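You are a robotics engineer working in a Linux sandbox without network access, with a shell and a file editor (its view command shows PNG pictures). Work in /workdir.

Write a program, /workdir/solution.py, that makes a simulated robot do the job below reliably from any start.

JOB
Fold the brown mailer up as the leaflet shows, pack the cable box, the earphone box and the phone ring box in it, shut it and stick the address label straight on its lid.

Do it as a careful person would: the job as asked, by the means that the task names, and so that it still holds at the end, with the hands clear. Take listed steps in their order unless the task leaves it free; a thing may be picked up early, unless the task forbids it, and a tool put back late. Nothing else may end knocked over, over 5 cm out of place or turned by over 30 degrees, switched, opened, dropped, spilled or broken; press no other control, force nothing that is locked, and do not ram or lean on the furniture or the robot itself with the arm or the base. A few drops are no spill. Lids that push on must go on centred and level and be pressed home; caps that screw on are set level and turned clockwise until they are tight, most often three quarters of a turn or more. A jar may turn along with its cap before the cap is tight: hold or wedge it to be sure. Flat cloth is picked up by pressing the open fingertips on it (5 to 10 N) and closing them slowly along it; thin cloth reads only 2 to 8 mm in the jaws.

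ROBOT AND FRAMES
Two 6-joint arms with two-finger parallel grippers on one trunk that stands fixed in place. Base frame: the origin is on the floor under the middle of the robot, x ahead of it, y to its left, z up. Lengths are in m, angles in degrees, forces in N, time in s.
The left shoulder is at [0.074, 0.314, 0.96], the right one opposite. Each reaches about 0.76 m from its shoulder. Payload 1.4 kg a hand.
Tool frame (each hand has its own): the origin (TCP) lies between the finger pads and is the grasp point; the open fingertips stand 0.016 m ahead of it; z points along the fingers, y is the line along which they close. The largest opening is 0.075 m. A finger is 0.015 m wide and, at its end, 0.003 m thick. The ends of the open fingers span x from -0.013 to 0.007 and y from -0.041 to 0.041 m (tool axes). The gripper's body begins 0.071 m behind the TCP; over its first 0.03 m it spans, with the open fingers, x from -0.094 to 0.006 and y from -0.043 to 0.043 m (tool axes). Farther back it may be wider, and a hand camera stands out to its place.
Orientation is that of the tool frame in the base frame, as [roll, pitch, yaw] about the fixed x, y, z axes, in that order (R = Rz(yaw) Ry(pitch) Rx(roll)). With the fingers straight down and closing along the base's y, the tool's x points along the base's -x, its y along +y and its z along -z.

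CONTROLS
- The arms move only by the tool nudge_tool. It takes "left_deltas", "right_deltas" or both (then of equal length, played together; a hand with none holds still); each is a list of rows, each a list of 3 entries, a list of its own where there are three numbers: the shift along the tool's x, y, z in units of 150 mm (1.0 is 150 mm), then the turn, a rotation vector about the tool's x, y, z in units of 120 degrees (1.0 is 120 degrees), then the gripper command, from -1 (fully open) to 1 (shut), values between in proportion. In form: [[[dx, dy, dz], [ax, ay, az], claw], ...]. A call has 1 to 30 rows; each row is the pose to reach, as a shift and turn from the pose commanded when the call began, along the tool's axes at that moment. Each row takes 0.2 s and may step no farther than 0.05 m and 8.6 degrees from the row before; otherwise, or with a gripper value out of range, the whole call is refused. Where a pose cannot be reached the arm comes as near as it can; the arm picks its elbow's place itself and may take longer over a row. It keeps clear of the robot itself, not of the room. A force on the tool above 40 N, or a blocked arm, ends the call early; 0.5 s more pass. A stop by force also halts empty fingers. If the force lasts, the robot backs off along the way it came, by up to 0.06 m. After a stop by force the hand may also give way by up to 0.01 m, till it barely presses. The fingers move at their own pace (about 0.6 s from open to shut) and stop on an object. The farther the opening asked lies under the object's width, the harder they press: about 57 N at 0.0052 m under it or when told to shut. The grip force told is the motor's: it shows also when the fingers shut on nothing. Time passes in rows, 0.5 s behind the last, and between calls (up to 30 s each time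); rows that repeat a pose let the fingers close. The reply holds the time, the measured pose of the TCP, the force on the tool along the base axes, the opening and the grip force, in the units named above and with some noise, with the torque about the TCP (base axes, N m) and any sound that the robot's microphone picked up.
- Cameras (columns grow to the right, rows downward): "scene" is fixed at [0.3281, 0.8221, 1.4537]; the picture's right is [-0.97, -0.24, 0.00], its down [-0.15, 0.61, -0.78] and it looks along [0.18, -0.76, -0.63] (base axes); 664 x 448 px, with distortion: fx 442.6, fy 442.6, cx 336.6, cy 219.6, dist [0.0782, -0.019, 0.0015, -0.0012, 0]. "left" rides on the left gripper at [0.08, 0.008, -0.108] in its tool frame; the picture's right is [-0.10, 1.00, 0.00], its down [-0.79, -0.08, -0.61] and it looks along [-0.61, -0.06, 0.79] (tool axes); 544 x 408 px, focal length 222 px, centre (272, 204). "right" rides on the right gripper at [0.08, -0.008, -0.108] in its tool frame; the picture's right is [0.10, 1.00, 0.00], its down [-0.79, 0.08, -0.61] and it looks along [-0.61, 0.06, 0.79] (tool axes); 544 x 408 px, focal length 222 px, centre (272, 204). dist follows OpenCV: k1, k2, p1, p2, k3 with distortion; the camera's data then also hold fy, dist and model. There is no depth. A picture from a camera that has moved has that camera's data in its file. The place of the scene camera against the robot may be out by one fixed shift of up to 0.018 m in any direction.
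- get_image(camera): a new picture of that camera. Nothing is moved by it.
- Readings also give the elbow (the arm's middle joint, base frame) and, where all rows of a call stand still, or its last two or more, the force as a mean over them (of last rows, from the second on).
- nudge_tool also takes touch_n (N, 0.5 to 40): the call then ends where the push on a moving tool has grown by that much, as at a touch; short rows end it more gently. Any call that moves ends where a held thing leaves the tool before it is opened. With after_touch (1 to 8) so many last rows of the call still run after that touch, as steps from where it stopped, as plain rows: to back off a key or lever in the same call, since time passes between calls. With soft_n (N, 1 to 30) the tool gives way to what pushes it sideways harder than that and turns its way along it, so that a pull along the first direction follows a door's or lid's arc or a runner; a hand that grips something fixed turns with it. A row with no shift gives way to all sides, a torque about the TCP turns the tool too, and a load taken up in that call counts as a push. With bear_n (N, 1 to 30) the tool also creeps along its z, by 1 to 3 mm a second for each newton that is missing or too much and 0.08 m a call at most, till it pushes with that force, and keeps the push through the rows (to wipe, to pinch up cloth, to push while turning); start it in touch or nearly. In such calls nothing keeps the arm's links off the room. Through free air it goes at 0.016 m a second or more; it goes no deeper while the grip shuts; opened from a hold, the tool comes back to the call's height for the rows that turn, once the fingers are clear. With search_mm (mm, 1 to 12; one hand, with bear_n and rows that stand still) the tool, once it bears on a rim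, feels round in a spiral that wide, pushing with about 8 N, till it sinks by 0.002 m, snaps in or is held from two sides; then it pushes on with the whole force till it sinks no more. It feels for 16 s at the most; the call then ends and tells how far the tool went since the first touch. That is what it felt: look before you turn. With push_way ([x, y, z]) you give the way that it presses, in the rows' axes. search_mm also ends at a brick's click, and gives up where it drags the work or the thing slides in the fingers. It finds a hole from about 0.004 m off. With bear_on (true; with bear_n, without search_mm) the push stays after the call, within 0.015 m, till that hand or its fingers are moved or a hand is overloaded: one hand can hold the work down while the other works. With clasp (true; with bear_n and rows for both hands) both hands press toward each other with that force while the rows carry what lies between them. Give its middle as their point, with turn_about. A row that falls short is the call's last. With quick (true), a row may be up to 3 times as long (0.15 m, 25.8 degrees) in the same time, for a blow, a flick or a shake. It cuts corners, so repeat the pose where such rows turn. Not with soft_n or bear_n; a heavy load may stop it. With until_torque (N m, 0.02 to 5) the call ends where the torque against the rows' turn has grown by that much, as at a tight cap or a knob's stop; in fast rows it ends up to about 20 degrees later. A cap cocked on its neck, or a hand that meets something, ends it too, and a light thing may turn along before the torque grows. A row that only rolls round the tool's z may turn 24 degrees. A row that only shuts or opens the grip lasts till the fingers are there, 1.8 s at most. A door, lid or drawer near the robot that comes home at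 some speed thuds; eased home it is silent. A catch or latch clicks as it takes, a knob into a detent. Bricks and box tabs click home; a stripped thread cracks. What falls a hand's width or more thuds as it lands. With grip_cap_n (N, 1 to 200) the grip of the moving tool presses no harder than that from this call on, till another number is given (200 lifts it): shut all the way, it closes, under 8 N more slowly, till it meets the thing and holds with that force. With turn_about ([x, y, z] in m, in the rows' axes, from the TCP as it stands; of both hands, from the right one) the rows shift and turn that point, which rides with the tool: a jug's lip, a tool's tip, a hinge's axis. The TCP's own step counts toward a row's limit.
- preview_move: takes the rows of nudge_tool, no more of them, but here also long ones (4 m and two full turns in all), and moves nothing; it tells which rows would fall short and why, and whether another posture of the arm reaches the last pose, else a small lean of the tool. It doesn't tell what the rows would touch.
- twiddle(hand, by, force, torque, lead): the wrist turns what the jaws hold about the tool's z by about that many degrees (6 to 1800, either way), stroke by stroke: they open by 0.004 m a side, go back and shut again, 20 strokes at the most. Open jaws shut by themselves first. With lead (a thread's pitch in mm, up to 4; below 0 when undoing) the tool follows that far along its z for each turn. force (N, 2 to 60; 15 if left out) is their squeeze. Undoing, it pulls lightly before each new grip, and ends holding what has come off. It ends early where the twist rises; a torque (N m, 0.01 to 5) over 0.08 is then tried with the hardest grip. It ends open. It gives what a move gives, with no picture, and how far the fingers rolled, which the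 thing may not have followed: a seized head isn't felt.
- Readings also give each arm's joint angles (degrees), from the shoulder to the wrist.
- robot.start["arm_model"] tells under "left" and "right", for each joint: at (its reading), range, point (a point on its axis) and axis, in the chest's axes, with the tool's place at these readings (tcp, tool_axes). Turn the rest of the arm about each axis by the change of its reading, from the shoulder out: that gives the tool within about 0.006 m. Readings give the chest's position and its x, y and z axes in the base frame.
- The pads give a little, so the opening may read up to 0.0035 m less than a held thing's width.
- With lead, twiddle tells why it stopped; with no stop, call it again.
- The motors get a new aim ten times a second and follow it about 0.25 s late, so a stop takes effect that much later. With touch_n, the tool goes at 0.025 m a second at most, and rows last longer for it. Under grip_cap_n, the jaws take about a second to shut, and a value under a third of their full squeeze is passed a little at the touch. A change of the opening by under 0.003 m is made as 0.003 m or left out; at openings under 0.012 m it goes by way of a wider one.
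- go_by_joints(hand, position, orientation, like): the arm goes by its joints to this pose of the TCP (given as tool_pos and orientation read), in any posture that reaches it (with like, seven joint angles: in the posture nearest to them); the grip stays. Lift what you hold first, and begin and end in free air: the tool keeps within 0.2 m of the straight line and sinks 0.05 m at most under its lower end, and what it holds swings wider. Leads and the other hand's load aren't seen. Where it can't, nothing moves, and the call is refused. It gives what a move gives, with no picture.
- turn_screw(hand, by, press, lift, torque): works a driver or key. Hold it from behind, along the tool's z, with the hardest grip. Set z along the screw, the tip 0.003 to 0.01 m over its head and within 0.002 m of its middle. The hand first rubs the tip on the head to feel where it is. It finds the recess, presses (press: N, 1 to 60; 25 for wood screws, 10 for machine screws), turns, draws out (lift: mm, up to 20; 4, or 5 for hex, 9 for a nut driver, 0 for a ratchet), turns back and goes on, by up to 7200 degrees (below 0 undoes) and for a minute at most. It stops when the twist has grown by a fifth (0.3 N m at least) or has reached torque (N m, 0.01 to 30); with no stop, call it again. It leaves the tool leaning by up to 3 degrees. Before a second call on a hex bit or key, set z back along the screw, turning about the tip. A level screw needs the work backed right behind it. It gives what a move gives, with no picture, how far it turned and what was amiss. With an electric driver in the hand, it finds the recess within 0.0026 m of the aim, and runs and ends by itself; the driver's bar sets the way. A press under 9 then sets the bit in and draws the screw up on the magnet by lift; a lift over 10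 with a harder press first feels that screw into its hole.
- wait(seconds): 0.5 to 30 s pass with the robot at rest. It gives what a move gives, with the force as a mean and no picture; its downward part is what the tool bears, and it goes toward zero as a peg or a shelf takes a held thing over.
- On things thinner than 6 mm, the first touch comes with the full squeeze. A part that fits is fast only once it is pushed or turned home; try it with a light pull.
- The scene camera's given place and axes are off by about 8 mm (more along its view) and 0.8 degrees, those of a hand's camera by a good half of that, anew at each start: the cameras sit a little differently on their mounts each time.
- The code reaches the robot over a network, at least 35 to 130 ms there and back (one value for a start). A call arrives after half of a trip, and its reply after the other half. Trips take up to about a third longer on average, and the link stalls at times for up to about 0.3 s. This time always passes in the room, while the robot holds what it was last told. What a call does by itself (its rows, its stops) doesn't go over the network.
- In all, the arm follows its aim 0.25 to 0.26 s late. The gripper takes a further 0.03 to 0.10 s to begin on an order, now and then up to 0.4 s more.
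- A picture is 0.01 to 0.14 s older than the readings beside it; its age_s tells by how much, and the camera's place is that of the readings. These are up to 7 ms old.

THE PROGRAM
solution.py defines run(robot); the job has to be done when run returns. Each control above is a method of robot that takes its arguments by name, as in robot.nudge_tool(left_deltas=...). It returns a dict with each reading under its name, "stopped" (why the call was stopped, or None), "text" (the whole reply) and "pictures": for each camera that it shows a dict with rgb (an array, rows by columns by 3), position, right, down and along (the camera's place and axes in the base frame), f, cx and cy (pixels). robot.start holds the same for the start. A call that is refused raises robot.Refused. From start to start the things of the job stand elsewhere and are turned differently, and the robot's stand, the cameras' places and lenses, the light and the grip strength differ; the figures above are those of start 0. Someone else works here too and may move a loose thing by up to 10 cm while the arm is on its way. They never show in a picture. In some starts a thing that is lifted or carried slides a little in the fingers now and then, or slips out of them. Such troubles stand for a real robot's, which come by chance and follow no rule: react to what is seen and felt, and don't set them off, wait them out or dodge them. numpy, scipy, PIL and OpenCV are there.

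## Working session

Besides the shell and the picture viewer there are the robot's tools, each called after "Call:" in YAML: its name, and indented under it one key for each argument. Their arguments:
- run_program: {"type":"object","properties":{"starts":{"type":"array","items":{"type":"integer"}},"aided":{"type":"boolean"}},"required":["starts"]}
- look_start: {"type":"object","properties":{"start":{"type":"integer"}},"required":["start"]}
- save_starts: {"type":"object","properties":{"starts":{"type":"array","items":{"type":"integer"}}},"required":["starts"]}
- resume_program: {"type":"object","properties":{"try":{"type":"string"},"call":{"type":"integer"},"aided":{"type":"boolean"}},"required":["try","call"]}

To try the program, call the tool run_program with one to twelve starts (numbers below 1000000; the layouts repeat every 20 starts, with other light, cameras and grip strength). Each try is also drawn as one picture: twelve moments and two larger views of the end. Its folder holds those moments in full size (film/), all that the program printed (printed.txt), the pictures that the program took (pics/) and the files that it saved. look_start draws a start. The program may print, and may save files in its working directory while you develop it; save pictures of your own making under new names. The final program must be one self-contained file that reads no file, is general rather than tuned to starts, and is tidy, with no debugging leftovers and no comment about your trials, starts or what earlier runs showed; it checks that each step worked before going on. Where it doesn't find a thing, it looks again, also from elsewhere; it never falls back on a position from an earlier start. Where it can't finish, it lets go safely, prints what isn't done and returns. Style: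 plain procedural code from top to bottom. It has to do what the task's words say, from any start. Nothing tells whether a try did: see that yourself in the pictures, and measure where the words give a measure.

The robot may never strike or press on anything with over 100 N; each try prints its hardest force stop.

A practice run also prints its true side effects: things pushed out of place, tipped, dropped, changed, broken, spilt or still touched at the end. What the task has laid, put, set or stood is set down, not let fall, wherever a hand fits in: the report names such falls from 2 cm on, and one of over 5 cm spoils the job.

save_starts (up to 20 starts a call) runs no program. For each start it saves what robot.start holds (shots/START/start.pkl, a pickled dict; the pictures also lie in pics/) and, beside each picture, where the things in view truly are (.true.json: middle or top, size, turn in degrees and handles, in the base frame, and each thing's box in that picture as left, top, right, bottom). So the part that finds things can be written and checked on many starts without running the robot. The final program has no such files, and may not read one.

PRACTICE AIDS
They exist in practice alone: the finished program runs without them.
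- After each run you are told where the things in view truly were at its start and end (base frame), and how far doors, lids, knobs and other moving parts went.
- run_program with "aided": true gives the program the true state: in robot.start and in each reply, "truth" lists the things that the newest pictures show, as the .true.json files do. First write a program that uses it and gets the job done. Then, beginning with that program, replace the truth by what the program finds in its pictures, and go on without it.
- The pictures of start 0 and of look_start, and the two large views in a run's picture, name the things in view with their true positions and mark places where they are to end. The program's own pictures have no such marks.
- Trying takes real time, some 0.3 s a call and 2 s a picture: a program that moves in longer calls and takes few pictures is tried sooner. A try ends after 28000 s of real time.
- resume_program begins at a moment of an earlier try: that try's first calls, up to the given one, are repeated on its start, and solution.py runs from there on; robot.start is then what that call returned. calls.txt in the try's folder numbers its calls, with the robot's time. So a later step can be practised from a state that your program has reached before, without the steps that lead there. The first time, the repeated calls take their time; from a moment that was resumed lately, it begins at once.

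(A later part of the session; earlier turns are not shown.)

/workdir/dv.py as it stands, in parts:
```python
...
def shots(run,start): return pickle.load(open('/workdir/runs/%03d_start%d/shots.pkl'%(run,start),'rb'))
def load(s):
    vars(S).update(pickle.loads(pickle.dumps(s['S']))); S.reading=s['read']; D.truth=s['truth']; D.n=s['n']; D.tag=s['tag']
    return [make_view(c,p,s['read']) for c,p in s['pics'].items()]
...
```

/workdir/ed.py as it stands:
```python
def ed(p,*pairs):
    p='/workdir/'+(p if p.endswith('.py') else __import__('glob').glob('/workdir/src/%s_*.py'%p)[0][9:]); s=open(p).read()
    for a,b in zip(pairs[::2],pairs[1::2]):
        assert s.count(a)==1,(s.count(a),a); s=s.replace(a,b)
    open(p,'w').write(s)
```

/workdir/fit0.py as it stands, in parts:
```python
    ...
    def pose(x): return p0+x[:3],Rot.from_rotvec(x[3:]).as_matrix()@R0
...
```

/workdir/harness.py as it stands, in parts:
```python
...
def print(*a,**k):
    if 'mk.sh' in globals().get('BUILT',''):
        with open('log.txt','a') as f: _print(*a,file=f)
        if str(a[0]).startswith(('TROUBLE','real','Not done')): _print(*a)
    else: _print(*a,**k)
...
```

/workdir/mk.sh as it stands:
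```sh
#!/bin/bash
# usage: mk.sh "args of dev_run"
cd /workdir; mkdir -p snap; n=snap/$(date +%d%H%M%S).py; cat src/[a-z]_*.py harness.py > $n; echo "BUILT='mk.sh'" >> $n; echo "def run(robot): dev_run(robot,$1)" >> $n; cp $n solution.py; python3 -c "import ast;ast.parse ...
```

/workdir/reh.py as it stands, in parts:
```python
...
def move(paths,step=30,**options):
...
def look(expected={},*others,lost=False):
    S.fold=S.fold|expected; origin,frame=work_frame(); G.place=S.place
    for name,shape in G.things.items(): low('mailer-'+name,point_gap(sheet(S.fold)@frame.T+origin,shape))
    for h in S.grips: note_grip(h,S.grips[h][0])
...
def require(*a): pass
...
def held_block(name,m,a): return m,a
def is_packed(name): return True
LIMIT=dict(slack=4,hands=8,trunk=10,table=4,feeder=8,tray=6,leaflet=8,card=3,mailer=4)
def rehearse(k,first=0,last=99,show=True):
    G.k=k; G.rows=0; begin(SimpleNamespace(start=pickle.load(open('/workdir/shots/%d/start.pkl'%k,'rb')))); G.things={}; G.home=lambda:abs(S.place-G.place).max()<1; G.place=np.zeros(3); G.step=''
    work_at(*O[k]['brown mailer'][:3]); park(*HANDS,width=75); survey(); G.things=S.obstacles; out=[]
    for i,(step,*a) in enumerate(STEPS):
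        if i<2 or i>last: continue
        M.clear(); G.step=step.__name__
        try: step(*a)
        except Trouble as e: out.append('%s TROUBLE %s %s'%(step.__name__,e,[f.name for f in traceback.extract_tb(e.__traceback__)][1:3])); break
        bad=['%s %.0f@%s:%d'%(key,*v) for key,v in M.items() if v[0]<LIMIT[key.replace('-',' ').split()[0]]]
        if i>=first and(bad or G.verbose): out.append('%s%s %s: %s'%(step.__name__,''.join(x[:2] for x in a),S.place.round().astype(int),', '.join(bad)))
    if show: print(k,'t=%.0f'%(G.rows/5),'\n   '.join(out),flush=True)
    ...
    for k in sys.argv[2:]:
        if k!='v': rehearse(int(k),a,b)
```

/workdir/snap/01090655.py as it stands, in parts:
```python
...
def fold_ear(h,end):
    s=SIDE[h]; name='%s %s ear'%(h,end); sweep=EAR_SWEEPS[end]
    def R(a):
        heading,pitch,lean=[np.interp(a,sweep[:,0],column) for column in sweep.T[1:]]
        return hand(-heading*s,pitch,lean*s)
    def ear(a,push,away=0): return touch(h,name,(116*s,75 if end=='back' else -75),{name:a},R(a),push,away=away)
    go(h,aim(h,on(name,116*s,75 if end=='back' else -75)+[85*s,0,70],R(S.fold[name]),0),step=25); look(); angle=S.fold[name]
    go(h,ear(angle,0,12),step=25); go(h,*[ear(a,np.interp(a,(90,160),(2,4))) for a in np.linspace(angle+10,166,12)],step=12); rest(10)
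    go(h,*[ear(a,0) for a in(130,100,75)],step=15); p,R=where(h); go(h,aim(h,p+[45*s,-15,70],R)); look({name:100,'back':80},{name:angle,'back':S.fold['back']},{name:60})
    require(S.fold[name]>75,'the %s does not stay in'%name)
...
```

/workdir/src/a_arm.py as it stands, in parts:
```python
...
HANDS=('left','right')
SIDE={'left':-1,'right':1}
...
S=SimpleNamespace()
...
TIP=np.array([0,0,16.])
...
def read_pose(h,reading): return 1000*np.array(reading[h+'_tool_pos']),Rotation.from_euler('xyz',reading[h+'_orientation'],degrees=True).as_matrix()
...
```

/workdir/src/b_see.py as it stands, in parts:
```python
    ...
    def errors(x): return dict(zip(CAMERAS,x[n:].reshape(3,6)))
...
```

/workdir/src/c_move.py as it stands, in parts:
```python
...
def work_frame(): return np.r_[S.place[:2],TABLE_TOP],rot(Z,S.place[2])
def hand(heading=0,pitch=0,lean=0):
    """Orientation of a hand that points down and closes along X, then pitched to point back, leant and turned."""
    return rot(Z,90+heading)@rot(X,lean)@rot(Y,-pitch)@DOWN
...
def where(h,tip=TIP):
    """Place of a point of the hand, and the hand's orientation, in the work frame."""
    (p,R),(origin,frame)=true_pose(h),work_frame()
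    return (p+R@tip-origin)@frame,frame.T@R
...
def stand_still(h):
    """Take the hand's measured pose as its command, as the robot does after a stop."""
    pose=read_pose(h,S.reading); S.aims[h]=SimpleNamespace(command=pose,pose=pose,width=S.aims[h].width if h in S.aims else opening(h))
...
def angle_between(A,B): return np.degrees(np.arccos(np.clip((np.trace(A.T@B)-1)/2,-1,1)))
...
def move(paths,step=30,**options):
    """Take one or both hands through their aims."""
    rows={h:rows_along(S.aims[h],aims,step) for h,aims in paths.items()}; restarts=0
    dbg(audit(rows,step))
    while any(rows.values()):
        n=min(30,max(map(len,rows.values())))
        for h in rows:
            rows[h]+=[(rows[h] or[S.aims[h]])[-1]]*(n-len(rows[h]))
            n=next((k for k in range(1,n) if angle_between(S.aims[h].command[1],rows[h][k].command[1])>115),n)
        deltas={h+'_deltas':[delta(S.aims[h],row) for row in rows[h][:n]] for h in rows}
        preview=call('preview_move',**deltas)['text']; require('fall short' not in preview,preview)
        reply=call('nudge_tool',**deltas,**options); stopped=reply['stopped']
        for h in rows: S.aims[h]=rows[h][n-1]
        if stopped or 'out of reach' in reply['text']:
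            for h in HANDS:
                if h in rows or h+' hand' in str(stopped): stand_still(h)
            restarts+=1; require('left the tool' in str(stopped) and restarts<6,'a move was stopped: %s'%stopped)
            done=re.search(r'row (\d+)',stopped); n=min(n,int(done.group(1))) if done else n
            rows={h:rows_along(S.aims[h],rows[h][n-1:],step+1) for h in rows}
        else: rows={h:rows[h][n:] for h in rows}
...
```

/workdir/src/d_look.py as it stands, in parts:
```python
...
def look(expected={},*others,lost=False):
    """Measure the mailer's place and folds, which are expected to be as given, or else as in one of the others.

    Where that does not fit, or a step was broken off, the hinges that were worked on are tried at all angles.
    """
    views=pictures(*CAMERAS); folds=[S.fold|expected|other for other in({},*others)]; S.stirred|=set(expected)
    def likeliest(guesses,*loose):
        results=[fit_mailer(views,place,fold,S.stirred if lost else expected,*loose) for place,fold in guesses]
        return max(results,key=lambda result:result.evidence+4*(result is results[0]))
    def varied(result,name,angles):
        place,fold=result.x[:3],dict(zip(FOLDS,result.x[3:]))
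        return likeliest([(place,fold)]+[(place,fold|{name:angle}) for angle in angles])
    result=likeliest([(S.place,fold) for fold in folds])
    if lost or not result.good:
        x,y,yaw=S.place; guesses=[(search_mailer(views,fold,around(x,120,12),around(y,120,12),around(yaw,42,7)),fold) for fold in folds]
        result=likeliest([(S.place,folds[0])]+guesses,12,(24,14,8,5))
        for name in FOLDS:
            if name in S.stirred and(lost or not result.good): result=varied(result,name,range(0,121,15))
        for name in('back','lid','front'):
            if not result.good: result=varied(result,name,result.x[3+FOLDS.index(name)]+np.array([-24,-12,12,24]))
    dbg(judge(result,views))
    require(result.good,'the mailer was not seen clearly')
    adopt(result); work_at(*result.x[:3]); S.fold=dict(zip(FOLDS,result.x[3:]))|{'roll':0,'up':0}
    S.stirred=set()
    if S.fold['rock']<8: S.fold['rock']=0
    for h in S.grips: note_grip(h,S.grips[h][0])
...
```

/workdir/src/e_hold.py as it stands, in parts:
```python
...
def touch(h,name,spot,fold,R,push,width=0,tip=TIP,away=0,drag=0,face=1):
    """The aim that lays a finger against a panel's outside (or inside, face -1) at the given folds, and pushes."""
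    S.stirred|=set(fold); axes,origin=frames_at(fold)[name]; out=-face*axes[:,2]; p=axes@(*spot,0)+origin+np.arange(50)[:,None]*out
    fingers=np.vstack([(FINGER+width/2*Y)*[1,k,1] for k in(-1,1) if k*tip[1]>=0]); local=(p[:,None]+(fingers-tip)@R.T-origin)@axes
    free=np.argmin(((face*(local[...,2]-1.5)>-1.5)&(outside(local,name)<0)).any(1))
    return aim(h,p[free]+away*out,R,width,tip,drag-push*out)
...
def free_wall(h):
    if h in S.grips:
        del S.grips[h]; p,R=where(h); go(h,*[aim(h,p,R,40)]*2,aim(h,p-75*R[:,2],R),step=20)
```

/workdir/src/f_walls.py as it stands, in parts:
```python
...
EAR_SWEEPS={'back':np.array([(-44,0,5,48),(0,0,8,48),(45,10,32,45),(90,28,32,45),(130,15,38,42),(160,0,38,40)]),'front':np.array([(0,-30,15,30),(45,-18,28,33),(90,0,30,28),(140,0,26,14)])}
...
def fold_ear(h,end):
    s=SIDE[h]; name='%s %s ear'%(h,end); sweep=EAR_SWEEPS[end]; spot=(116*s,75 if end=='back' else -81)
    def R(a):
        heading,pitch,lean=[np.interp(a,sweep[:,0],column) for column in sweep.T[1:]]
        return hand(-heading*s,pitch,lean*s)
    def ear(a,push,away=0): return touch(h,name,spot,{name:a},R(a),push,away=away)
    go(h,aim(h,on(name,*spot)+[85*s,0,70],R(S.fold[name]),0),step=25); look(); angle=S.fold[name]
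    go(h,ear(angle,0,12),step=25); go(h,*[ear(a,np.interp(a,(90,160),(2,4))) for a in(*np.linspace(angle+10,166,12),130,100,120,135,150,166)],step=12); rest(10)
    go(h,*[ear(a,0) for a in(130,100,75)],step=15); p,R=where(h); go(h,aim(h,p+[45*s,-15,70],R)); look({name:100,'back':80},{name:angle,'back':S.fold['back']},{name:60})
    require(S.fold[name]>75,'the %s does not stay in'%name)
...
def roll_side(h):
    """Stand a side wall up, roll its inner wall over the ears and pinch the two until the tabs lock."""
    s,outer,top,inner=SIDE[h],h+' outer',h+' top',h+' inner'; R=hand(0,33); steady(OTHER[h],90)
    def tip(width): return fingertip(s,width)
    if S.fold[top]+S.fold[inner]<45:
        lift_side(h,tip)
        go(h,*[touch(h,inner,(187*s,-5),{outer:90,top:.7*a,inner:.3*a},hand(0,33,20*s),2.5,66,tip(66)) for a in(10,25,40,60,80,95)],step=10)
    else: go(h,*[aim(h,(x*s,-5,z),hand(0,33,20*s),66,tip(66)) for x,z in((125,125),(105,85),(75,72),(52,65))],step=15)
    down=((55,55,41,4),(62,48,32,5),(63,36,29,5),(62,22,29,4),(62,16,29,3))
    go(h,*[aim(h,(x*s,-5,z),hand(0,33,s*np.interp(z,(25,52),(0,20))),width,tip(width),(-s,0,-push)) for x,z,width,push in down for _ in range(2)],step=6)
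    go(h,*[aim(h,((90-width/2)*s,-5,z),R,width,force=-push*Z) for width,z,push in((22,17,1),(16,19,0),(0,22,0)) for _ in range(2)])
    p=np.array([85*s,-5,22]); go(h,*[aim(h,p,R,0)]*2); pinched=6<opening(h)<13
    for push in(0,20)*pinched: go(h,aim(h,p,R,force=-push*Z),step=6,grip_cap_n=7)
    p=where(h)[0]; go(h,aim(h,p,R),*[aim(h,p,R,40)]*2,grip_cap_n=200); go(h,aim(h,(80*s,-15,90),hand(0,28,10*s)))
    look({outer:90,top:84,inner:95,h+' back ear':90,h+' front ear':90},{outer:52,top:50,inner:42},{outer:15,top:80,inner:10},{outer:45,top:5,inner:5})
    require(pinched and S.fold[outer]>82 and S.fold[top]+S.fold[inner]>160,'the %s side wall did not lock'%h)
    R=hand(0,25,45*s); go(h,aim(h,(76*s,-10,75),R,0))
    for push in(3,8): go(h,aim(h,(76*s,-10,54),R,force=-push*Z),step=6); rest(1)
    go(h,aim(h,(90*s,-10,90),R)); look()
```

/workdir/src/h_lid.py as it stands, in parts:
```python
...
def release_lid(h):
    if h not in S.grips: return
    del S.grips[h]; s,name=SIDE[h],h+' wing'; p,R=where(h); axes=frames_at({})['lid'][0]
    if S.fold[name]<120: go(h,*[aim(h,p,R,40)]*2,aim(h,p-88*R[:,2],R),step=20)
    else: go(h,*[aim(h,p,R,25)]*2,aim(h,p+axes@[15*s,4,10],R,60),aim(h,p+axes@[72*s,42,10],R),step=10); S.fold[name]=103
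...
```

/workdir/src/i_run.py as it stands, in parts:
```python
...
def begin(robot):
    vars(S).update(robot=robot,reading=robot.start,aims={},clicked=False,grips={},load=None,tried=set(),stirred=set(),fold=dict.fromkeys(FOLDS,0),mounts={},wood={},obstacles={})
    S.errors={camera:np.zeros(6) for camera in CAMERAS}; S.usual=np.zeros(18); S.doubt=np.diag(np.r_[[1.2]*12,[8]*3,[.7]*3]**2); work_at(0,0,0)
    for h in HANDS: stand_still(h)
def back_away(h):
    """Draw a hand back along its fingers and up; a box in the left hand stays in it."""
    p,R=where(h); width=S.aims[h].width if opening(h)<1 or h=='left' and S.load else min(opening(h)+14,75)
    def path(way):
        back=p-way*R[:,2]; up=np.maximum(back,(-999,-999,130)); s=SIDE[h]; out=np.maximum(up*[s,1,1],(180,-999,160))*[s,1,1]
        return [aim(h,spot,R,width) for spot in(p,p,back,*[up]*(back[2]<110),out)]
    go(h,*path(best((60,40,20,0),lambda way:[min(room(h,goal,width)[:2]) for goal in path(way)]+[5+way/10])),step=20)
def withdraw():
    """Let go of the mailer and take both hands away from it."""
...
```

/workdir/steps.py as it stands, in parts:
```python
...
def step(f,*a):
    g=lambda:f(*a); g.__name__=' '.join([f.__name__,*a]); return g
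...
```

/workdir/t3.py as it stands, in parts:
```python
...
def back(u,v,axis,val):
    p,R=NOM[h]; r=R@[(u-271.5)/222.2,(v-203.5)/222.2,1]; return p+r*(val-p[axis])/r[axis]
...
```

Call:
run_program:
  starts: [3,10,14]
  aided: true

```text
start 3: the program crashed; ended at 303 s after 265 calls; force stops 0; side effects: none; picture: runs/090_start3/film.png
truly, at the start (base frame, m): brown mailer middle [0.43, -0.072, 0.751], turned -104.0 degrees; cable box middle [0.527, 0.238, 0.762], turned -113.0 degrees; brown mailer inside top [0.434, -0.073, 0.753], turned -104.0 degrees; earphone box middle [0.457, 0.272, 0.762], turned -121.0 degrees; phone ring box middle [0.387, 0.306, 0.762], turned -110.0 degrees; address label middle [0.512, -0.431, 0.825], turned -89.0 degrees; picking tray middle [0.457, 0.272, 0.757], turned -116.0 degrees; brown mailer left front ear middle [0.378, 0.051, 0.751], turned to -0.0 degrees (shut 90.0, open 0.0); brown mailer left inner wall middle [0.472, 0.105, 0.751], turned to -0.0 degrees (shut 90.0, open 0.0); brown mailer left wall top middle [0.465, 0.074, 0.751], turned to -0.0 degrees (shut 90.0, open 0.0); brown mailer left outer wall middle [0.458, 0.043, 0.751], turned to -0.0 degrees (shut 90.0, open 0.0); brown mailer right inner wall middle [0.387, -0.248, 0.751], turned to -0.0 degrees (shut 90.0, open 0.0); brown mailer front wall middle [0.352, -0.053, 0.751], turned to 0.0 degrees (shut 90.0, open 0.0); brown mailer left back ear middle [0.532, 0.014, 0.751], turned to 0.0 degrees (shut 90.0, open 0.0); brown mailer right wall top middle [0.395, -0.217, 0.751], turned to -0.0 degrees (shut 90.0, open 0.0); label feeder middle [0.556, -0.43, 0.787], turned -89.0 degrees
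truly, at the end (base frame, m): brown mailer middle [0.401, -0.106, 0.752], turned -97.0 degrees; cable box middle [0.527, 0.238, 0.762], turned -113.0 degrees; brown mailer inside top [0.405, -0.107, 0.753], turned -97.0 degrees; earphone box middle [0.457, 0.272, 0.762], turned -121.0 degrees; phone ring box middle [0.387, 0.306, 0.762], turned -110.0 degrees; address label middle [0.512, -0.431, 0.825], turned -89.0 degrees; brown mailer left lid wing middle [0.461, -0.015, 0.86], turned to -1.4 degrees (shut 90.0, open 0.0); brown mailer right front ear middle [0.321, -0.205, 0.774], turned to -0.0 degrees (shut 90.0, open 0.0); brown mailer left back ear middle [0.442, -0.017, 0.778], turned to 65.6 degrees (shut 90.0, open 0.0); brown mailer left wall top middle [0.42, 0.042, 0.752], turned to 0.0 degrees (shut 90.0, open 0.0); brown mailer left outer wall middle [0.416, 0.01, 0.752], turned to -0.0 degrees (shut 90.0, open 0.0); brown mailer left inner wall middle [0.424, 0.074, 0.752], turned to 0.1 degrees (shut 90.0, open 0.0); brown mailer left front ear middle [0.348, 0.009, 0.774], turned to 0.0 degrees (shut 90.0, open 0.0); brown mailer right lid wing middle [0.436, -0.21, 0.86], turned to 0.1 degrees (shut 90.0, open 0.0); brown mailer front wall middle [0.334, -0.098, 0.775], turned to 55.5 degrees (shut 90.0, open 0.0); brown mailer right outer wall middle [0.386, -0.223, 0.752], turned to 0.6 degrees (shut 90.0, open 0.0)
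truly, parts that move: brown mailer left front ear turns from 90 (shut) to 0 (open) degrees: -0 at the start, -0 to -0 on the way, 0 at the end; brown mailer left inner wall turns from 90 (shut) to 0 (open) degrees: -0 at the start, -0 to 2.6 on the way, 0.1 at the end; brown mailer left wall top turns from 90 (shut) to 0 (open) degrees: -0 at the start, -0.1 to 1.4 on the way, 0 at the end; brown mailer left outer wall turns from 90 (shut) to 0 (open) degrees: -0 at the start, -4.7 to 3 on the way, -0 at the end; brown mailer right inner wall turns from 90 (shut) to 0 (open) degrees: -0 at the start, -0 to -0 on the way, 0 at the end; brown mailer front wall turns from 90 (shut) to 0 (open) degrees: 0 at the start, 0 to 96.2 on the way, 55.5 at the end; brown mailer left back ear turns from 90 (shut) to 0 (open) degrees: 0 at the start, -43.8 to 111.1 on the way, 65.6 at the end; brown mailer right wall top turns from 90 (shut) to 0 (open) degrees: -0 at the start, -0 to 0.1 on the way, 0.1 at the end
real 557 s, began 09:54:38
Traceback (most recent call last):
  File "solution.py", line 1058, in run
    def run(robot): dev_run(robot,99,True)
                    ~~~~~~~^^^^^^^^^^^^^^^
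  File "solution.py", line 1052, in dev_run
    if first<=k<=last: checkpoint(k,' '.join([step.__name__,*a])); attempt(step,*a) if retry else step(*a)
                                                                   ~~~~~~~^^^^^^^^^
  File "solution.py", line 957, in attempt
    withdraw()
    ~~~~~~~~^^
  File "solution.py", line 947, in withdraw
    elif S.grips[h][0]=='front': free_wall(h); back_away(h)
                                               ~~~~~~~~~^^^
  File "solution.py", line 941, in back_away
    go(h,*path(best((60,40,20,0),lambda way:[min(room(h,goal,width)[:2]) for goal in path(way)]+[5+way/10])),step=20)
               ~~~~^^^^^^^^^^^^^^^^^^^^^^^^^^^^^^^^^^^^^^^^^^^^^^^^^^^^^^^^^^^^^^^^^^^^^^^^^^^^^^^^^^^^^^^^
  File "solution.py", line 424, in best
    return max(options,key=score)
  File "solution.py", line 421, in score
    try: found=margins(option)
               ~~~~~~~^^^^^^^^
  File "solution.py", line 941, in <lambda>
    go(h,*path(best((60,40,20,0),lambda way:[min(room(h,goal,width)[:2]) for goal in path(way)]+[5+way/10])),step=20)
                                                                                     ~~~~^^^^^
  File "solution.py", line 940, in path
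    return [aim(h,spot,R,width) for spot in(p,p,back,*[up]*(back[2]<110),out)]
                                                      ~~~~^^~~~~~~~~~~~~
TypeError: can't multiply sequence by non-int of type 'numpy.bool'

start 10: the program crashed; ended at 457 s after 379 calls; force stops 0; side effects: ob box front is still touched; picture: runs/090_start10/film.png
truly, at the start (base frame, m): brown mailer middle [0.42, -0.037, 0.751], turned -96.0 degrees; cable box middle [0.519, 0.364, 0.762], turned 41.0 degrees; brown mailer inside top [0.424, -0.037, 0.753], turned -96.0 degrees; earphone box middle [0.568, 0.303, 0.762], turned 33.0 degrees; phone ring box middle [0.616, 0.242, 0.762], turned 44.0 degrees; address label middle [0.511, -0.415, 0.825], turned -90.0 degrees; brown mailer right front ear middle [0.33, -0.135, 0.751], turned to -0.0 degrees (shut 90.0, open 0.0); brown mailer front wall middle [0.34, -0.028, 0.751], turned to 0.0 degrees (shut 90.0, open 0.0); brown mailer right outer wall middle [0.407, -0.153, 0.751], turned to -0.0 degrees (shut 90.0, open 0.0); brown mailer right wall top middle [0.404, -0.185, 0.751], turned to -0.0 degrees (shut 90.0, open 0.0); brown mailer right inner wall middle [0.4, -0.217, 0.751], turned to -0.0 degrees (shut 90.0, open 0.0); brown mailer left front ear middle [0.353, 0.079, 0.751], turned to -0.0 degrees (shut 90.0, open 0.0); brown mailer right back ear middle [0.487, -0.152, 0.751], turned to 0.0 degrees (shut 90.0, open 0.0); brown mailer back wall middle [0.5, -0.045, 0.751], turned to -0.0 degrees (shut 90.0, open 0.0); brown mailer left outer wall middle [0.433, 0.08, 0.751], turned to -0.0 degrees (shut 90.0, open 0.0); brown mailer left wall top middle [0.436, 0.112, 0.751], turned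 to -0.0 degrees (shut 90.0, open 0.0)
truly, at the end (base frame, m): brown mailer middle [0.391, 0.033, 0.752], turned -89.0 degrees; cable box middle [0.519, 0.364, 0.762], turned 41.0 degrees; brown mailer inside top [0.395, 0.033, 0.753], turned -89.0 degrees; earphone box middle [0.568, 0.303, 0.762], turned 33.0 degrees; phone ring box middle [0.616, 0.242, 0.762], turned 44.0 degrees; address label middle [0.511, -0.415, 0.825], turned -90.0 degrees; brown mailer front wall middle [0.338, 0.032, 0.78], turned to 88.1 degrees (shut 90.0, open 0.0); brown mailer left wall top middle [0.389, 0.118, 0.81], turned to 83.9 degrees (shut 90.0, open 0.0); brown mailer left outer wall middle [0.389, 0.122, 0.781], turned to 89.5 degrees (shut 90.0, open 0.0); brown mailer right lid wing middle [0.446, -0.064, 0.86], turned to -1.4 degrees (shut 90.0, open 0.0); brown mailer right back ear middle [0.424, -0.061, 0.779], turned to 63.0 degrees (shut 90.0, open 0.0); brown mailer right front ear middle [0.34, -0.075, 0.779], turned to -0.0 degrees (shut 90.0, open 0.0); brown mailer back wall middle [0.442, 0.034, 0.781], turned to 89.6 degrees (shut 90.0, open 0.0); brown mailer right wall top middle [0.393, -0.117, 0.752], turned to 0.1 degrees (shut 90.0, open 0.0); brown mailer right outer wall middle [0.393, -0.084, 0.752], turned to 0.7 degrees (shut 90.0, open 0.0); brown mailer right inner wall middle [0.394, -0.148, 0.753], turned to 0.1 degrees (shut 90.0, open 0.0)
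truly, parts that move: brown mailer right front ear turns from 90 (shut) to 0 (open) degrees: -0 at the start, -0 to -0 on the way, -0 at the end; brown mailer front wall turns from 90 (shut) to 0 (open) degrees: 0 at the start, -0.5 to 96.7 on the way, 88.1 at the end; brown mailer right outer wall turns from 90 (shut) to 0 (open) degrees: -0 at the start, -0 to 0.9 on the way, 0.7 at the end; brown mailer right wall top turns from 90 (shut) to 0 (open) degrees: -0 at the start, -0 to 0.1 on the way, 0.1 at the end; brown mailer right inner wall turns from 90 (shut) to 0 (open) degrees: -0 at the start, -0 to 0.1 on the way, 0.1 at the end; brown mailer left front ear turns from 90 (shut) to 0 (open) degrees: -0 at the start, -0 to 172 on the way, 89.4 at the end; brown mailer right back ear turns from 90 (shut) to 0 (open) degrees: 0 at the start, -77.2 to 82.1 on the way, 63 at the end; brown mailer back wall turns from 90 (shut) to 0 (open) degrees: -0 at the start, -0 to 162.1 on the way, 89.6 at the end
real 959 s, began 09:54:37
Traceback (most recent call last):
  File "solution.py", line 1058, in run
    def run(robot): dev_run(robot,99,True)
                    ~~~~~~~^^^^^^^^^^^^^^^
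  File "solution.py", line 1052, in dev_run
    if first<=k<=last: checkpoint(k,' '.join([step.__name__,*a])); attempt(step,*a) if retry else step(*a)
                                                                   ~~~~~~~^^^^^^^^^
  File "solution.py", line 957, in attempt
    withdraw()
    ~~~~~~~~^^
  File "solution.py", line 946, in withdraw
    if h not in S.grips: back_away(h)
                         ~~~~~~~~~^^^
  File "solution.py", line 941, in back_away
    go(h,*path(best((60,40,20,0),lambda way:[min(room(h,goal,width)[:2]) for goal in path(way)]+[5+way/10])),step=20)
               ~~~~^^^^^^^^^^^^^^^^^^^^^^^^^^^^^^^^^^^^^^^^^^^^^^^^^^^^^^^^^^^^^^^^^^^^^^^^^^^^^^^^^^^^^^^^
  File "solution.py", line 424, in best
    return max(options,key=score)
  File "solution.py", line 421, in score
    try: found=margins(option)
               ~~~~~~~^^^^^^^^
  File "solution.py", line 941, in <lambda>
    go(h,*path(best((60,40,20,0),lambda way:[min(room(h,goal,width)[:2]) for goal in path(way)]+[5+way/10])),step=20)
                                                                                     ~~~~^^^^^
  File "solution.py", line 940, in path
    return [aim(h,spot,R,width) for spot in(p,p,back,*[up]*(back[2]<110),out)]
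                                                      ~~~~^^~~~~~~~~~~~~
TypeError: can't multiply sequence by non-int of type 'numpy.bool'

start 14: the program crashed; ended at 370 s after 337 calls; force stops 0; side effects: none; picture: runs/090_start14/film.png
truly, at the start (base frame, m): brown mailer middle [0.242, -0.047, 0.751], turned -73.0 degrees; cable box middle [0.473, 0.324, 0.762], turned -73.0 degrees; brown mailer inside top [0.246, -0.046, 0.753], turned -73.0 degrees; earphone box middle [0.397, 0.305, 0.762], turned -81.0 degrees; phone ring box middle [0.321, 0.286, 0.762], turned -70.0 degrees; address label middle [0.361, -0.365, 0.825], turned -90.0 degrees; brown mailer back wall middle [0.319, -0.024, 0.751], turned to -0.0 degrees (shut 90.0, open 0.0); brown mailer front wall middle [0.165, -0.07, 0.751], turned to 0.0 degrees (shut 90.0, open 0.0); brown mailer right back ear middle [0.349, -0.127, 0.751], turned to 0.0 degrees (shut 90.0, open 0.0); brown mailer right outer wall middle [0.276, -0.159, 0.751], turned to -0.0 degrees (shut 90.0, open 0.0); brown mailer left back ear middle [0.287, 0.079, 0.751], turned to 0.0 degrees (shut 90.0, open 0.0); brown mailer left outer wall middle [0.208, 0.066, 0.751], turned to -0.0 degrees (shut 90.0, open 0.0); brown mailer lid middle [0.395, -0.001, 0.751], turned to -0.0 degrees (shut 90.0, open 0.0); brown mailer right wall top middle [0.285, -0.19, 0.751], turned to -0.0 degrees (shut 90.0, open 0.0); brown mailer right front ear middle [0.197, -0.173, 0.751], turned to -0.0 degrees (shut 90.0, open 0.0); brown mailer left front ear middle [0.136, 0.033, 0.751], turned to -0.0 degrees (shut 90.0, open 0.0)
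truly, at the end (base frame, m): brown mailer middle [0.406, -0.08, 0.751], turned -100.0 degrees; cable box middle [0.473, 0.324, 0.762], turned -73.0 degrees; brown mailer inside top [0.41, -0.081, 0.753], turned -100.0 degrees; earphone box middle [0.397, 0.305, 0.762], turned -81.0 degrees; phone ring box middle [0.321, 0.286, 0.762], turned -70.0 degrees; brown mailer left wall top middle [0.42, 0.004, 0.81], turned to 74.5 degrees (shut 90.0, open 0.0); brown mailer left front ear middle [0.387, 0.01, 0.782], turned to 89.7 degrees (shut 90.0, open 0.0); brown mailer left inner wall middle [0.419, 0.0, 0.783], turned to 104.6 degrees (shut 90.0, open 0.0); brown mailer left outer wall middle [0.42, 0.007, 0.781], turned to 89.7 degrees (shut 90.0, open 0.0); brown mailer right front ear middle [0.333, -0.177, 0.779], turned to 0.0 degrees (shut 90.0, open 0.0); brown mailer left back ear middle [0.451, -0.001, 0.781], turned to 89.4 degrees (shut 90.0, open 0.0); brown mailer left lid wing middle [0.484, 0.006, 0.859], turned to -0.0 degrees (shut 90.0, open 0.0); brown mailer front wall middle [0.351, -0.071, 0.78], turned to 81.2 degrees (shut 90.0, open 0.0); brown mailer lid middle [0.467, -0.09, 0.859], turned to 0.1 degrees (shut 90.0, open 0.0); brown mailer right lid wing middle [0.451, -0.187, 0.859], turned to 0.1 degrees (shut 90.0, open 0.0); brown mailer right outer wall middle [0.386, -0.196, 0.752], turned to 0.4 degrees (shut 90.0, open 0.0)
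truly, parts that move: brown mailer back wall turns from 90 (shut) to 0 (open) degrees: -0 at the start, -0 to 162.2 on the way, 84 at the end; brown mailer front wall turns from 90 (shut) to 0 (open) degrees: 0 at the start, 0 to 97.9 on the way, 81.2 at the end; brown mailer right back ear turns from 90 (shut) to 0 (open) degrees: 0 at the start, -77.4 to 0.9 on the way, -40.6 at the end; brown mailer right outer wall turns from 90 (shut) to 0 (open) degrees: -0 at the start, -0 to 0.9 on the way, 0.4 at the end; brown mailer left back ear turns from 90 (shut) to 0 (open) degrees: 0 at the start, -77.4 to 172 on the way, 89.4 at the end; brown mailer left outer wall turns from 90 (shut) to 0 (open) degrees: -0 at the start, -2.6 to 90.8 on the way, 89.7 at the end; brown mailer lid turns from 90 (shut) to 0 (open) degrees: -0 at the start, -1.9 to 11.6 on the way, 0.1 at the end; brown mailer right wall top turns from 90 (shut) to 0 (open) degrees: -0 at the start, -0 to 0.1 on the way, 0.1 at the end
real 785 s, began 09:54:38
Traceback (most recent call last):
  File "solution.py", line 1058, in run
    def run(robot): dev_run(robot,99,True)
                    ~~~~~~~^^^^^^^^^^^^^^^
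  File "solution.py", line 1052, in dev_run
    if first<=k<=last: checkpoint(k,' '.join([step.__name__,*a])); attempt(step,*a) if retry else step(*a)
                                                                   ~~~~~~~^^^^^^^^^
  File "solution.py", line 957, in attempt
    withdraw()
    ~~~~~~~~^^
  File "solution.py", line 947, in withdraw
    elif S.grips[h][0]=='front': free_wall(h); back_away(h)
                                               ~~~~~~~~~^^^
  File "solution.py", line 941, in back_away
    go(h,*path(best((60,40,20,0),lambda way:[min(room(h,goal,width)[:2]) for goal in path(way)]+[5+way/10])),step=20)
               ~~~~^^^^^^^^^^^^^^^^^^^^^^^^^^^^^^^^^^^^^^^^^^^^^^^^^^^^^^^^^^^^^^^^^^^^^^^^^^^^^^^^^^^^^^^^
  File "solution.py", line 424, in best
    return max(options,key=score)
  File "solution.py", line 421, in score
    try: found=margins(option)
               ~~~~~~~^^^^^^^^
  File "solution.py", line 941, in <lambda>
    go(h,*path(best((60,40,20,0),lambda way:[min(room(h,goal,width)[:2]) for goal in path(way)]+[5+way/10])),step=20)
                                                                                     ~~~~^^^^^
  File "solution.py", line 940, in path
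    return [aim(h,spot,R,width) for spot in(p,p,back,*[up]*(back[2]<110),out)]
                                                      ~~~~^^~~~~~~~~~~~~
TypeError: can't multiply sequence by non-int of type 'numpy.bool'
```

```bash
cd /workdir; python3 -c "
from ed import ed
ed('i','*[up]*(back[2]<110),out','up,out','up=np.maximum(back,(-999,-999,130))','up=np.maximum(back,(-999,-999,110))')"
for k in 3 10 14; do echo "#### $k"; sed -n '/== 7 /,$p' runs/090_start$k/log.txt | cut -c1-200 | tail -n 12; done; echo; grep "fold_ear\|steady" runs/090_start3/trace.txt | tail -8;echo; grep "fold_ear\|steady" runs/090_start10/trace.txt | tail -7; echo; grep "_side" runs/090_start14/trace.txt | tail -11 | sed 's/ r \[.*//'
```

```text
#### 3
  24 press_walls 135/6 [ 391 -111  -97] e [ 1 -4 -1] front=56(+0) 
   peek 25 press_back [ 389 -111  -98] z751 tilt 0 back=162 rbe=-77
  26 press_back 130/0 [ 387 -110  -98] e [ 2 -5 -1] back=99(-1) lbe=-44(+0) rbe=-44(+0) 
== 8 fold_ears left call 231 t 264
  28 take_wall 211/3 [ 387 -110  -98] e [ 1 -5 -1] front=50(+2) 
  29 fold_ear 186/2 [ 397 -107  -98] e [ 1 -6 -1] front=79(+3) 
   peek 30 fold_ear [ 398 -107  -98] z752 tilt 1 back=78 lbe=87
  31 fold_ear 144/3 [ 397 -106  -98] e [ 2 -5 -1] back=93(-1) lbe=66(+1) 
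fold_ears, try 1: the left back ear does not stay in.
   snag ['fold_ears:731', 'fold_ear:726', 'require:369']
   peek 32 snag [ 397 -106  -98] z751 tilt 0
real 557 s, began 09:54:38
#### 10
   stop stopped in row 12 (left hand): the held thing left the tool; the comma
   stop stopped in row 4 (left hand): the held thing left the tool; the comman
   heard click
  36 roll_side 88/1 [412 -69 -97] e [ 3 -2 -1] back=89(-3) lbe=90(+0) lfe=89(+0) lo=90(+0) lt=79(+4) li=100(-3) 
== 11 fold_ears right call 336 t 409
  39 carry 126/1 [380  29 -90] e [ 3 -2 -1] 
   peek 41 fold_ear [392  33 -89] z752 tilt 0 rbe=82
  42 fold_ear 124/0 [391  33 -89] e [ 2 -1  0] rbe=63(-0) 
fold_ears, try 1: the right back ear does not stay in.
   snag ['fold_ears:731', 'fold_ear:726', 'require:369']
   peek 43 snag [391  33 -89] z752 tilt 0
real 959 s, began 09:54:37
#### 14
  32 fold_ear 133/10 [ 402  -83 -103] e [-4 11  2] back=79(-1) lbe=103(+0) 
   peek 34 fold_ear [ 401  -83 -102] z751 tilt 0 lfe=172
  35 fold_ear 175/6 [ 401  -83 -102] e [-4 11  1] lfe=103(+3) 
== 9 crease_side left call 293 t 317
   peek 36 crease_side [ 396  -56 -103] z807 tilt 39
  37 crease_side 175/9 [ 403  -81 -102] e [-3 11  2] front=88(+2) lo=19(+0) 
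== 10 roll_side left call 309 t 341
  38 roll_side 93/6 [ 402  -79 -100] e [-3  9  1] lbe=90(+0) lfe=90(+2) lo=90(+0) lt=74(-4) li=105(-26) 
roll_side, try 1: the left side wall did not lock.
   snag ['roll_side:762', 'require:369']
   peek 39 snag [ 402  -79 -100] z752 tilt 0 li=105
real 785 s, began 09:54:38

242 steady:714 l [-152  -22  142] F[ 0  0 -1] w75.1 r [ 40 -49  41] F[ 0 -2  4] w2.4
244 fold_ear:723 l [-191   69  100] F[0 1 0] w0.0 r [ 40 -49  41] F[ 1 -1  6] w2.4
249 fold_ear:724 l [-79  98  31] F[-1 -1  0] w0.0 r [ 44 -59  42] F[ 0 -2  5] w2.4
251 fold_ear:724 l [-73  16  29] F[0 0 0] w0.0 r [ 44 -59  42] F[ 1 -1  2] w2.4
253 fold_ear:724 l [-51  58  48] F[ 1  0 -1] w0.0 r [ 44 -59  42] F[0 0 2] w2.4
254 fold_ear:724 l [-51  58  48] F[ 0 -1  0] w0.0 r [ 44 -59  42] F[-1  0  3] w2.4
257 fold_ear:725 l [-97  27  29] F[ 0 -1  0] w0.0 r [ 43 -59  42] F[0 0 5] w2.4
259 fold_ear:725 l [-141   12   99] F[ 0  0 -1] w0.0 r [ 43 -60  42] F[ 1 -1  6] w2.4

360 fold_ear:723 l [-42 -51  37] F[2 0 2] w2.5 r [193  79 101] F[ 1 -1  0] w0.0
365 fold_ear:724 l [-42 -51  37] F[1 1 2] w2.5 r [ 77 109  34] F[ 0 -1  1] w0.0
367 fold_ear:724 l [-43 -45  37] F[0 1 0] w2.5 r [71 27 43] F[-2  1  1] w0.0
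369 fold_ear:724 l [-43 -43  37] F[1 2 1] w2.5 r [45 66 57] F[ 3 -4  2] w0.0
370 fold_ear:724 l [-43 -43  37] F[0 3 1] w2.5 r [45 67 58] F[ 1 -3  1] w0.0
373 fold_ear:725 l [-43 -44  37] F[0 1 0] w2.5 r [95 34 36] F[0 0 2] w0.0
375 fold_ear:725 l [-44 -44  37] F[0 0 1] w2.5 r [136  27 114] F[0 1 0] w0.0

305 crease_side:739 l [-227   -9  115] F[ 0 -2  0] w0.0
313 lift_side:744 l [-183  -10   10] F[-2  1  0] w0.0
315 lift_side:746 l [-127   -8   88] F[-2  1  0] w65.8
317 roll_side:753 l [-82  -9  51] F[0 0 2] w65.8
319 roll_side:756 l [-75 -14  12] F[ 0 -1  2] w29.0
321 roll_side:757 l [-87 -11  14] F[ 3  1 -1] w8.4
323 roll_side:758 l [-86 -11  14] F[1 0 0] w8.4
325 roll_side:759 l [-86 -12  15] F[ 0  0 -1] w9.2
327 roll_side:759 l [-85 -21   3] F[ 2  4 10] w9.3
329 roll_side:760 l [-86 -15   9] F[0 1 1] w39.4
331 roll_side:760 l [-81 -16  87] F[ 0  0 -1] w39.4
```

```bash
cd /workdir; cat > t.py <<'EOF'
from dv import *
for r,k,i,h in((88,10,42,'right'),(90,10,41,'right'),(90,3,30,'left'),(88,10,32,'left')):
    s=shots(r,k)[i]; load(s); sg=SIDE[h]; name=h+' back ear'; sweep=EAR_SWEEPS['back']
    if r==88 and h=='right': s=shots(r,k)[44]; load(s)
    print(r,k,s['tag'],{n:round(S.fold[n]) for n in('back','front',name,'lid')},S.errors[h])
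    def R(a):
        heading,pitch,lean=[np.interp(a,sweep[:,0],column) for column in sweep.T[1:]]
        return hand(-heading*sg,pitch,lean*sg)
    o,f=work_frame(); a0=S.fold[name]; out=[]
    for a,away in((a0,12),*[(a,0) for a in np.linspace(a0+10,166,12)]):
        g=touch(h,name,(116*sg,75),{name:a},R(a),0,away=away); out.append('%.0f:%s'%(a,((g.pose[0]+g.pose[1]@TIP-o)@f).round().astype(int)))
    print(*out)
EOF
python3 t.py; grep "fold_ear" runs/088_start14/trace.txt | sed -n '1,4p;13,16p'; grep "fold_ear" runs/090_start14/trace.txt | sed -n '1,5p'
```

```text
88 10 peek<rest<fold_ear {'back': 87, 'front': 94, 'right back ear': -42, 'lid': 2} [-0.4  0.1 -0.3  0.   0.4  0.1]
-42:[ 81 103  22] -32:[100  88  23] -14:[111  76  24] 4:[117  63  24] 22:[118  52  25] 40:[117  42  25] 58:[109  31  26] 76:[102  25  26] 94:[91 21 27] 112:[79 22 27] 130:[68 26 26] 148:[60 34 26] 166:[55 44 25]
90 10 peek<rest<fold_ear {'back': 88, 'front': 94, 'right back ear': -41, 'lid': 2} [-0.4 -0.1 -0.1  0.1  0.3  0.3]
-41:[ 82 103  23] -31:[100  88  24] -13:[111  76  24] 5:[117  62  25] 23:[118  52  25] 41:[117  42  25] 58:[109  31  26] 76:[102  25  26] 94:[91 21 26] 112:[79 21 26] 130:[68 26 26] 148:[60 34 26] 166:[55 44 25]
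90 3 peek<rest<fold_ear {'back': 94, 'front': 82, 'left back ear': -45, 'lid': 2} [ 0.8  0.  -0.2 -1.1 -0.5 -2.3]
-45:[-78 100  29] -35:[-97  86  28] -17:[-110   74   27] 1:[-116   60   26] 20:[-118   49   25] 38:[-117   40   24] 56:[-110   29   23] 74:[-102   23   23] 93:[-92  18  23] 111:[-80  19  23] 129:[-69  23  23] 148:[-60  31  24] 166:[-56  40  24]
88 10 peek<rest<fold_ear {'back': 97, 'front': 81, 'left back ear': -46, 'lid': 1} [-0.4 -0.   0.1 -0.3 -1.2 -1.1]
-46:[-78  98  31] -36:[-97  84  29] -18:[-110   71   28] 1:[-116   57   26] 19:[-117   47   25] 37:[-116   38   23] 56:[-110   28   22] 74:[-103   21   21] 93:[-92  17  21] 111:[-80  17  21] 129:[-69  22  21] 148:[-60  30  22] 166:[-56  38  23]
252 fold_ear:716 l [-190   70   99] F[ 0 -2  0] w0.0 r [ 42 -56  37] F[ 0 -1  0] w2.5
257 fold_ear:717 l [-79  97  36] F[-1 -3  2] w0.0 r [ 44 -57  36] F[-1  0  1] w2.5
259 fold_ear:717 l [-51  56  45] F[ 0 -2  1] w0.0 r [ 46 -55  37] F[0 0 1] w2.5
260 fold_ear:717 l [-51  57  45] F[ 0 -2  1] w0.0 r [ 46 -55  37] F[0 0 1] w2.5
366 fold_ear:716 l [-44 -51  37] F[0 0 2] w2.5 r [194  73  95] F[-1 -2  0] w0.0
371 fold_ear:717 l [-43 -51  37] F[0 0 1] w2.5 r [ 80 103  24] F[ 1 -2  1] w0.0
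373 fold_ear:717 l [-44 -45  37] F[1 2 0] w2.5 r [54 56 39] F[ 1 -3  1] w0.0
374 fold_ear:717 l [-44 -45  37] F[0 1 1] w2.5 r [54 57 40] F[ 0 -2 -1] w0.0
256 fold_ear:723 l [-191   71  100] F[1 3 0] w0.0 r [ 38 -50  41] F[ 1 -1  4] w2.5
261 fold_ear:724 l [-75 103  37] F[-2 -5  2] w0.0 r [ 44 -59  41] F[ 0 -1  2] w2.5
263 fold_ear:724 l [-69  21  31] F[ 0  1 -1] w0.0 r [ 44 -58  41] F[ 0 -1  1] w2.5
265 fold_ear:724 l [-52  55  43] F[-1 -4  2] w0.0 r [ 44 -57  41] F[-1  1  3] w2.5
266 fold_ear:724 l [-52  56  44] F[ 0 -3  1] w0.0 r [ 44 -56  41] F[-1  1  1] w2.5
```

```bash
cd /workdir; cat > t.py <<'EOF'
from dv import *
for r,k in((90,10),(88,10)):
  for i,s in enumerate(shots(r,k)):
    if s['tag'].startswith('look') and (i>33 if r==90 else i>55) and i<68:
        a=s['S']['aims']; print(r,i,s['tag'][5:25],*[(h[0],(a[h].command[0]-read_pose(h,s['read'])[0]).round().astype(int).tolist(),round(angle_between(a[h].command[1],read_pose(h,s['read'])[1]),1)) for h in HANDS if h not in s['S']['grips']])
EOF
python3 t.py | sed 's/np.float64//g'; grep -h "left the tool" runs/0[3-8]*/printed.txt | cut -c1-400 | sort | uniq | head -2; grep "roll_side" runs/090_start10/trace.txt | sed -n 1,10p
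```

```text
90 35 crease_side ('l', [0, -2, -3], (0.1))
90 36 roll_side ('l', [0, 0, 3], (0.5))
90 37 roll_side ('l', [1, 0, 3], (0.7))
90 38 take_wall<steady ('l', [1, 0, 2], (0.3))
90 39 carry<fold_ears ('r', [-4, -2, 3], (2.1))
90 40 fold_ear<fold_ears ('r', [-6, 0, -6], (1.5))
90 42 fold_ear<fold_ears ('r', [-8, -4, -7], (1.8))
88 57 crease_side ('r', [0, 2, -4], (0.6))
88 58 roll_side ('r', [0, 2, 2], (0.4))
88 59 roll_side ('r', [2, -1, 1], (0.4))
88 60 carry<ready_box ('r', [0, 0, 3], (0.4))
88 61 ready_box ('l', [-3, -1, 1], (1.5)) ('r', [-1, 0, 3], (0.4))
88 64 pack ('l', [-4, 1, -5], (1.3)) ('r', [-1, 0, 3], (0.5))
88 66 pack ('l', [-3, 0, -2], (1.0)) ('r', [-1, 0, 3], (0.5))
    stopped in row 1 (left hand): the held thing left the tool; 
    stopped in row 2 (left hand): the held thing left the tool; 
301 roll_side:753 l [-81  -7  54] F[1 0 3] w65.8 r [ 44 -52  42] F[ 0 -1  4] w2.5
303 roll_side:756 l [-74 -15  19] F[-1  0  0] w28.8 r [ 44 -51  42] F[1 0 1] w2.5
305 roll_side:756 l [-75 -14  14] F[-1 -3  5] w28.8 r [ 44 -51  42] F[ 1  0 -1] w2.5
307 roll_side:757 l [-82 -10  15] F[ 1 -1 -1] w16.2 r [ 45 -50  42] F[-1 -1  0] w2.5
309 roll_side:757 l [-86  -9  16] F[ 2  1 -1] w8.4 r [ 44 -49  43] F[ 0 -1  0] w2.5
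311 roll_side:758 l [-85 -10  16] F[ 0  0 -1] w8.4 r [ 43 -49  43] F[-1  0  0] w2.5
313 roll_side:759 l [-86 -10  17] F[ 1  1 -1] w9.0 r [ 43 -49  43] F[-1  0  0] w2.5
315 roll_side:759 l [-86 -17  10] F[ 1  2 14] w9.2 r [ 44 -50  42] F[-2  0 -1] w2.5
317 roll_side:760 l [-83 -12  14] F[1 1 0] w40.6 r [ 44 -50  42] F[-1 -1 -1] w2.5
319 roll_side:760 l [-80 -15  87] F[-1 -1 -1] w40.3 r [ 44 -50  42] F[-1  0  0] w2.5
```

```bash
cd /workdir; cat > /tmp/e1.py <<'EOF'
from ed import ed
ed('c','''            for h in HANDS:
                if h in rows or h+' hand' in str(stopped): stand_still(h)
            restarts+=1; require('left the tool' in str(stopped) and restarts<6,'a move was stopped: %s'%stopped)
''','''            idle={h:[S.aims[h]] for h in HANDS if h not in rows}
            for h in HANDS: stand_still(h)
            restarts+=1; require('left the tool' in str(stopped) and restarts<6,'a move was stopped: %s'%stopped); move(idle)
''')
ed('f',"for a in(*np.linspace(angle+10,166,12),130,100,120,135,150,166)]","for a in np.linspace(angle+10,166,12)]","spot=(116*s,75 if","spot=(114*s,75 if",
"""    require(pinched and S.fold[outer]>82 and S.fold[top]+S.fold[inner]>160,'the %s side wall did not lock'%h)
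""","""    require(pinched and S.fold[outer]>82 and S.fold[top]+S.fold[inner]>130,'the %s side wall did not lock'%h); S.locked|=locked
""","    look({outer:90,top:84,inner:95,h+' back ear':90,h+' front ear':90},{outer:52","    locked={outer:90,top:84,inner:95,h+' back ear':90,h+' front ear':90}; look(locked,{outer:52")
ed('d',"|{'roll':0,'up':0}","|{'roll':0,'up':0}|S.locked")
ed('i',"grips={},","grips={},locked={},")
ed('reh.py',"        try: step(*a)\n","        try:\n            step(*a)\n            if 'w' in sys.argv: keep=dict(S.aims),dict(S.grips),dict(S.fold); withdraw(); S.aims,S.grips,S.fold=keep\n","        if k!='v':" if 0 else "def is_packed(name): return True","def is_packed(name): return True\ndef read_pose0(*a): pass")
EOF
python3 /tmp/e1.py; tail -3 reh.py; sed -i "s/if k!='v'/if k not in 'vw'/; s/if k.isdigit()/if k.isdigit()/" reh.py; python3 reh.py 2-22 10 w 2>&1 | cut -c1-260
```

```text
    a,b=map(int,sys.argv[1].split('-'))
    for k in sys.argv[2:]:
        if k!='v': rehearse(int(k),a,b)
   sync [  27. -158.   34.] [ -52. -237.   34.]
   sync [  27. -158.   34.] [ -52. -237.   34.]
   sync [  27. -158.   34.] [ -52. -237.   34.]
   sync [  27. -158.   34.] [ -52. -237.   34.]
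   sync [  27. -158.   34.] [ -52. -237.   34.]
   sync [  27. -158.   34.] [ -52. -237.   34.]
   sync [  27. -158.   34.] [ -52. -237.   34.]
   sync [  27. -158.   34.] [ -52. -237.   34.]
   sync [  27. -158.   34.] [ -52. -237.   34.]
   sync [  27. -158.   34.] [ -52. -237.   34.]
   sync [  27. -158.   34.] [ -52. -237.   34.]
   sync [  27. -158.   34.] [ -52. -237.   34.]
   sync [  27. -158.   34.] [ -52. -237.   34.]
   sync [  27. -158.   34.] [ -52. -237.   34.]
   sync [  27. -158.   34.] [ -52. -237.   34.]
   sync [  27. -158.   34.] [ -52. -237.   34.]
   sync [  27. -158.   34.] [ -52. -237.   34.]
   sync [  27. -158.   34.] [ -52. -237.   34.]
   sync [  27. -158.   34.] [ -52. -237.   34.]
   sync [  27. -158.   34.] [ -52. -237.   34.]
   sync [  27. -158.   34.] [ -52. -237.   34.]
10 t=802 square_up [335  10 -90]: slack l 3@back_away:13, slack r 3@back_away:13
   push_flap [335  10 -90]: card r 0@push_flap:88
   fold_back [335  10 -90]: slack l 3@back_away:13
   fold_front [ 392  -70 -100]: card r -7@rock:105, slack l 3@back_away:13
   fold_earsle [ 392  -70 -100]: card r -2@take_wall:38
   fold_earsri [385  40 -90]: card l -2@take_wall:38
   roll_sideri [385  40 -90]: trunk r 10@roll_side:186
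   ready_box [385  30 -90]: slack r 3@back_away:13, slack l 3@back_away:13
   packca [385  30 -90]: slack r 3@back_away:13
   packea [385  30 -90]: slack r 3@back_away:13
   packph [385  30 -90]: slack r 3@back_away:13
   fold_flap [385  30 -90]: card l -10@hold_lid:6
   stick_label [405  30 -98]: slack r 3@back_away:13, card r -10@stick_label:96
```

```bash
cd /workdir; cat > /tmp/e1.py <<'EOF'
from ed import ed
ed('f',"((125*s,100,60),hand(0,5,48*s)),((195*s,75,95),hand(0,5,48*s)),","((125*s,100,60),hand(0,5,48*s)),((80*s,106,25),hand(0,5,48*s)),")
ed('i',"""            if h not in S.grips: back_away(h)
            elif S.grips[h][0]=='front': free_wall(h); back_away(h)
            else: release_lid(h)
""","""            if h in S.grips: (free_wall if S.grips[h][0]=='front' else release_lid)(h)
            if where(h)[0][2]<200 or abs(where(h)[0][0])<180: back_away(h)
""")
EOF
python3 /tmp/e1.py; (python3 reh.py 6-13 14 4 &  python3 reh.py 6-13 6 13; wait) 2>&1 | cut -c1-200 | grep -v "card"; python3 reh.py 6-8 14 v | cut -c1-200;  ./mk.sh 99,True
```

```text
   roll_sideri [ 378  140 -100]: trunk r -2@roll_side:186
   roll_sideri [ 385   90 -100]: trunk r 2@roll_side:186
   roll_sideri [ 385   40 -100]: trunk r -1@roll_side:186
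   roll_sideri [385  40 -90]: trunk r 10@roll_side:186
14 t=244 fold_front [ 385  -80 -100]: card r -7@rock:105
   press_walls [ 385  -80 -100]: 
   fold_earsle [ 385  -80 -100]: card r -2@take_wall:38, leaflet l -4@fold_ear:151
```

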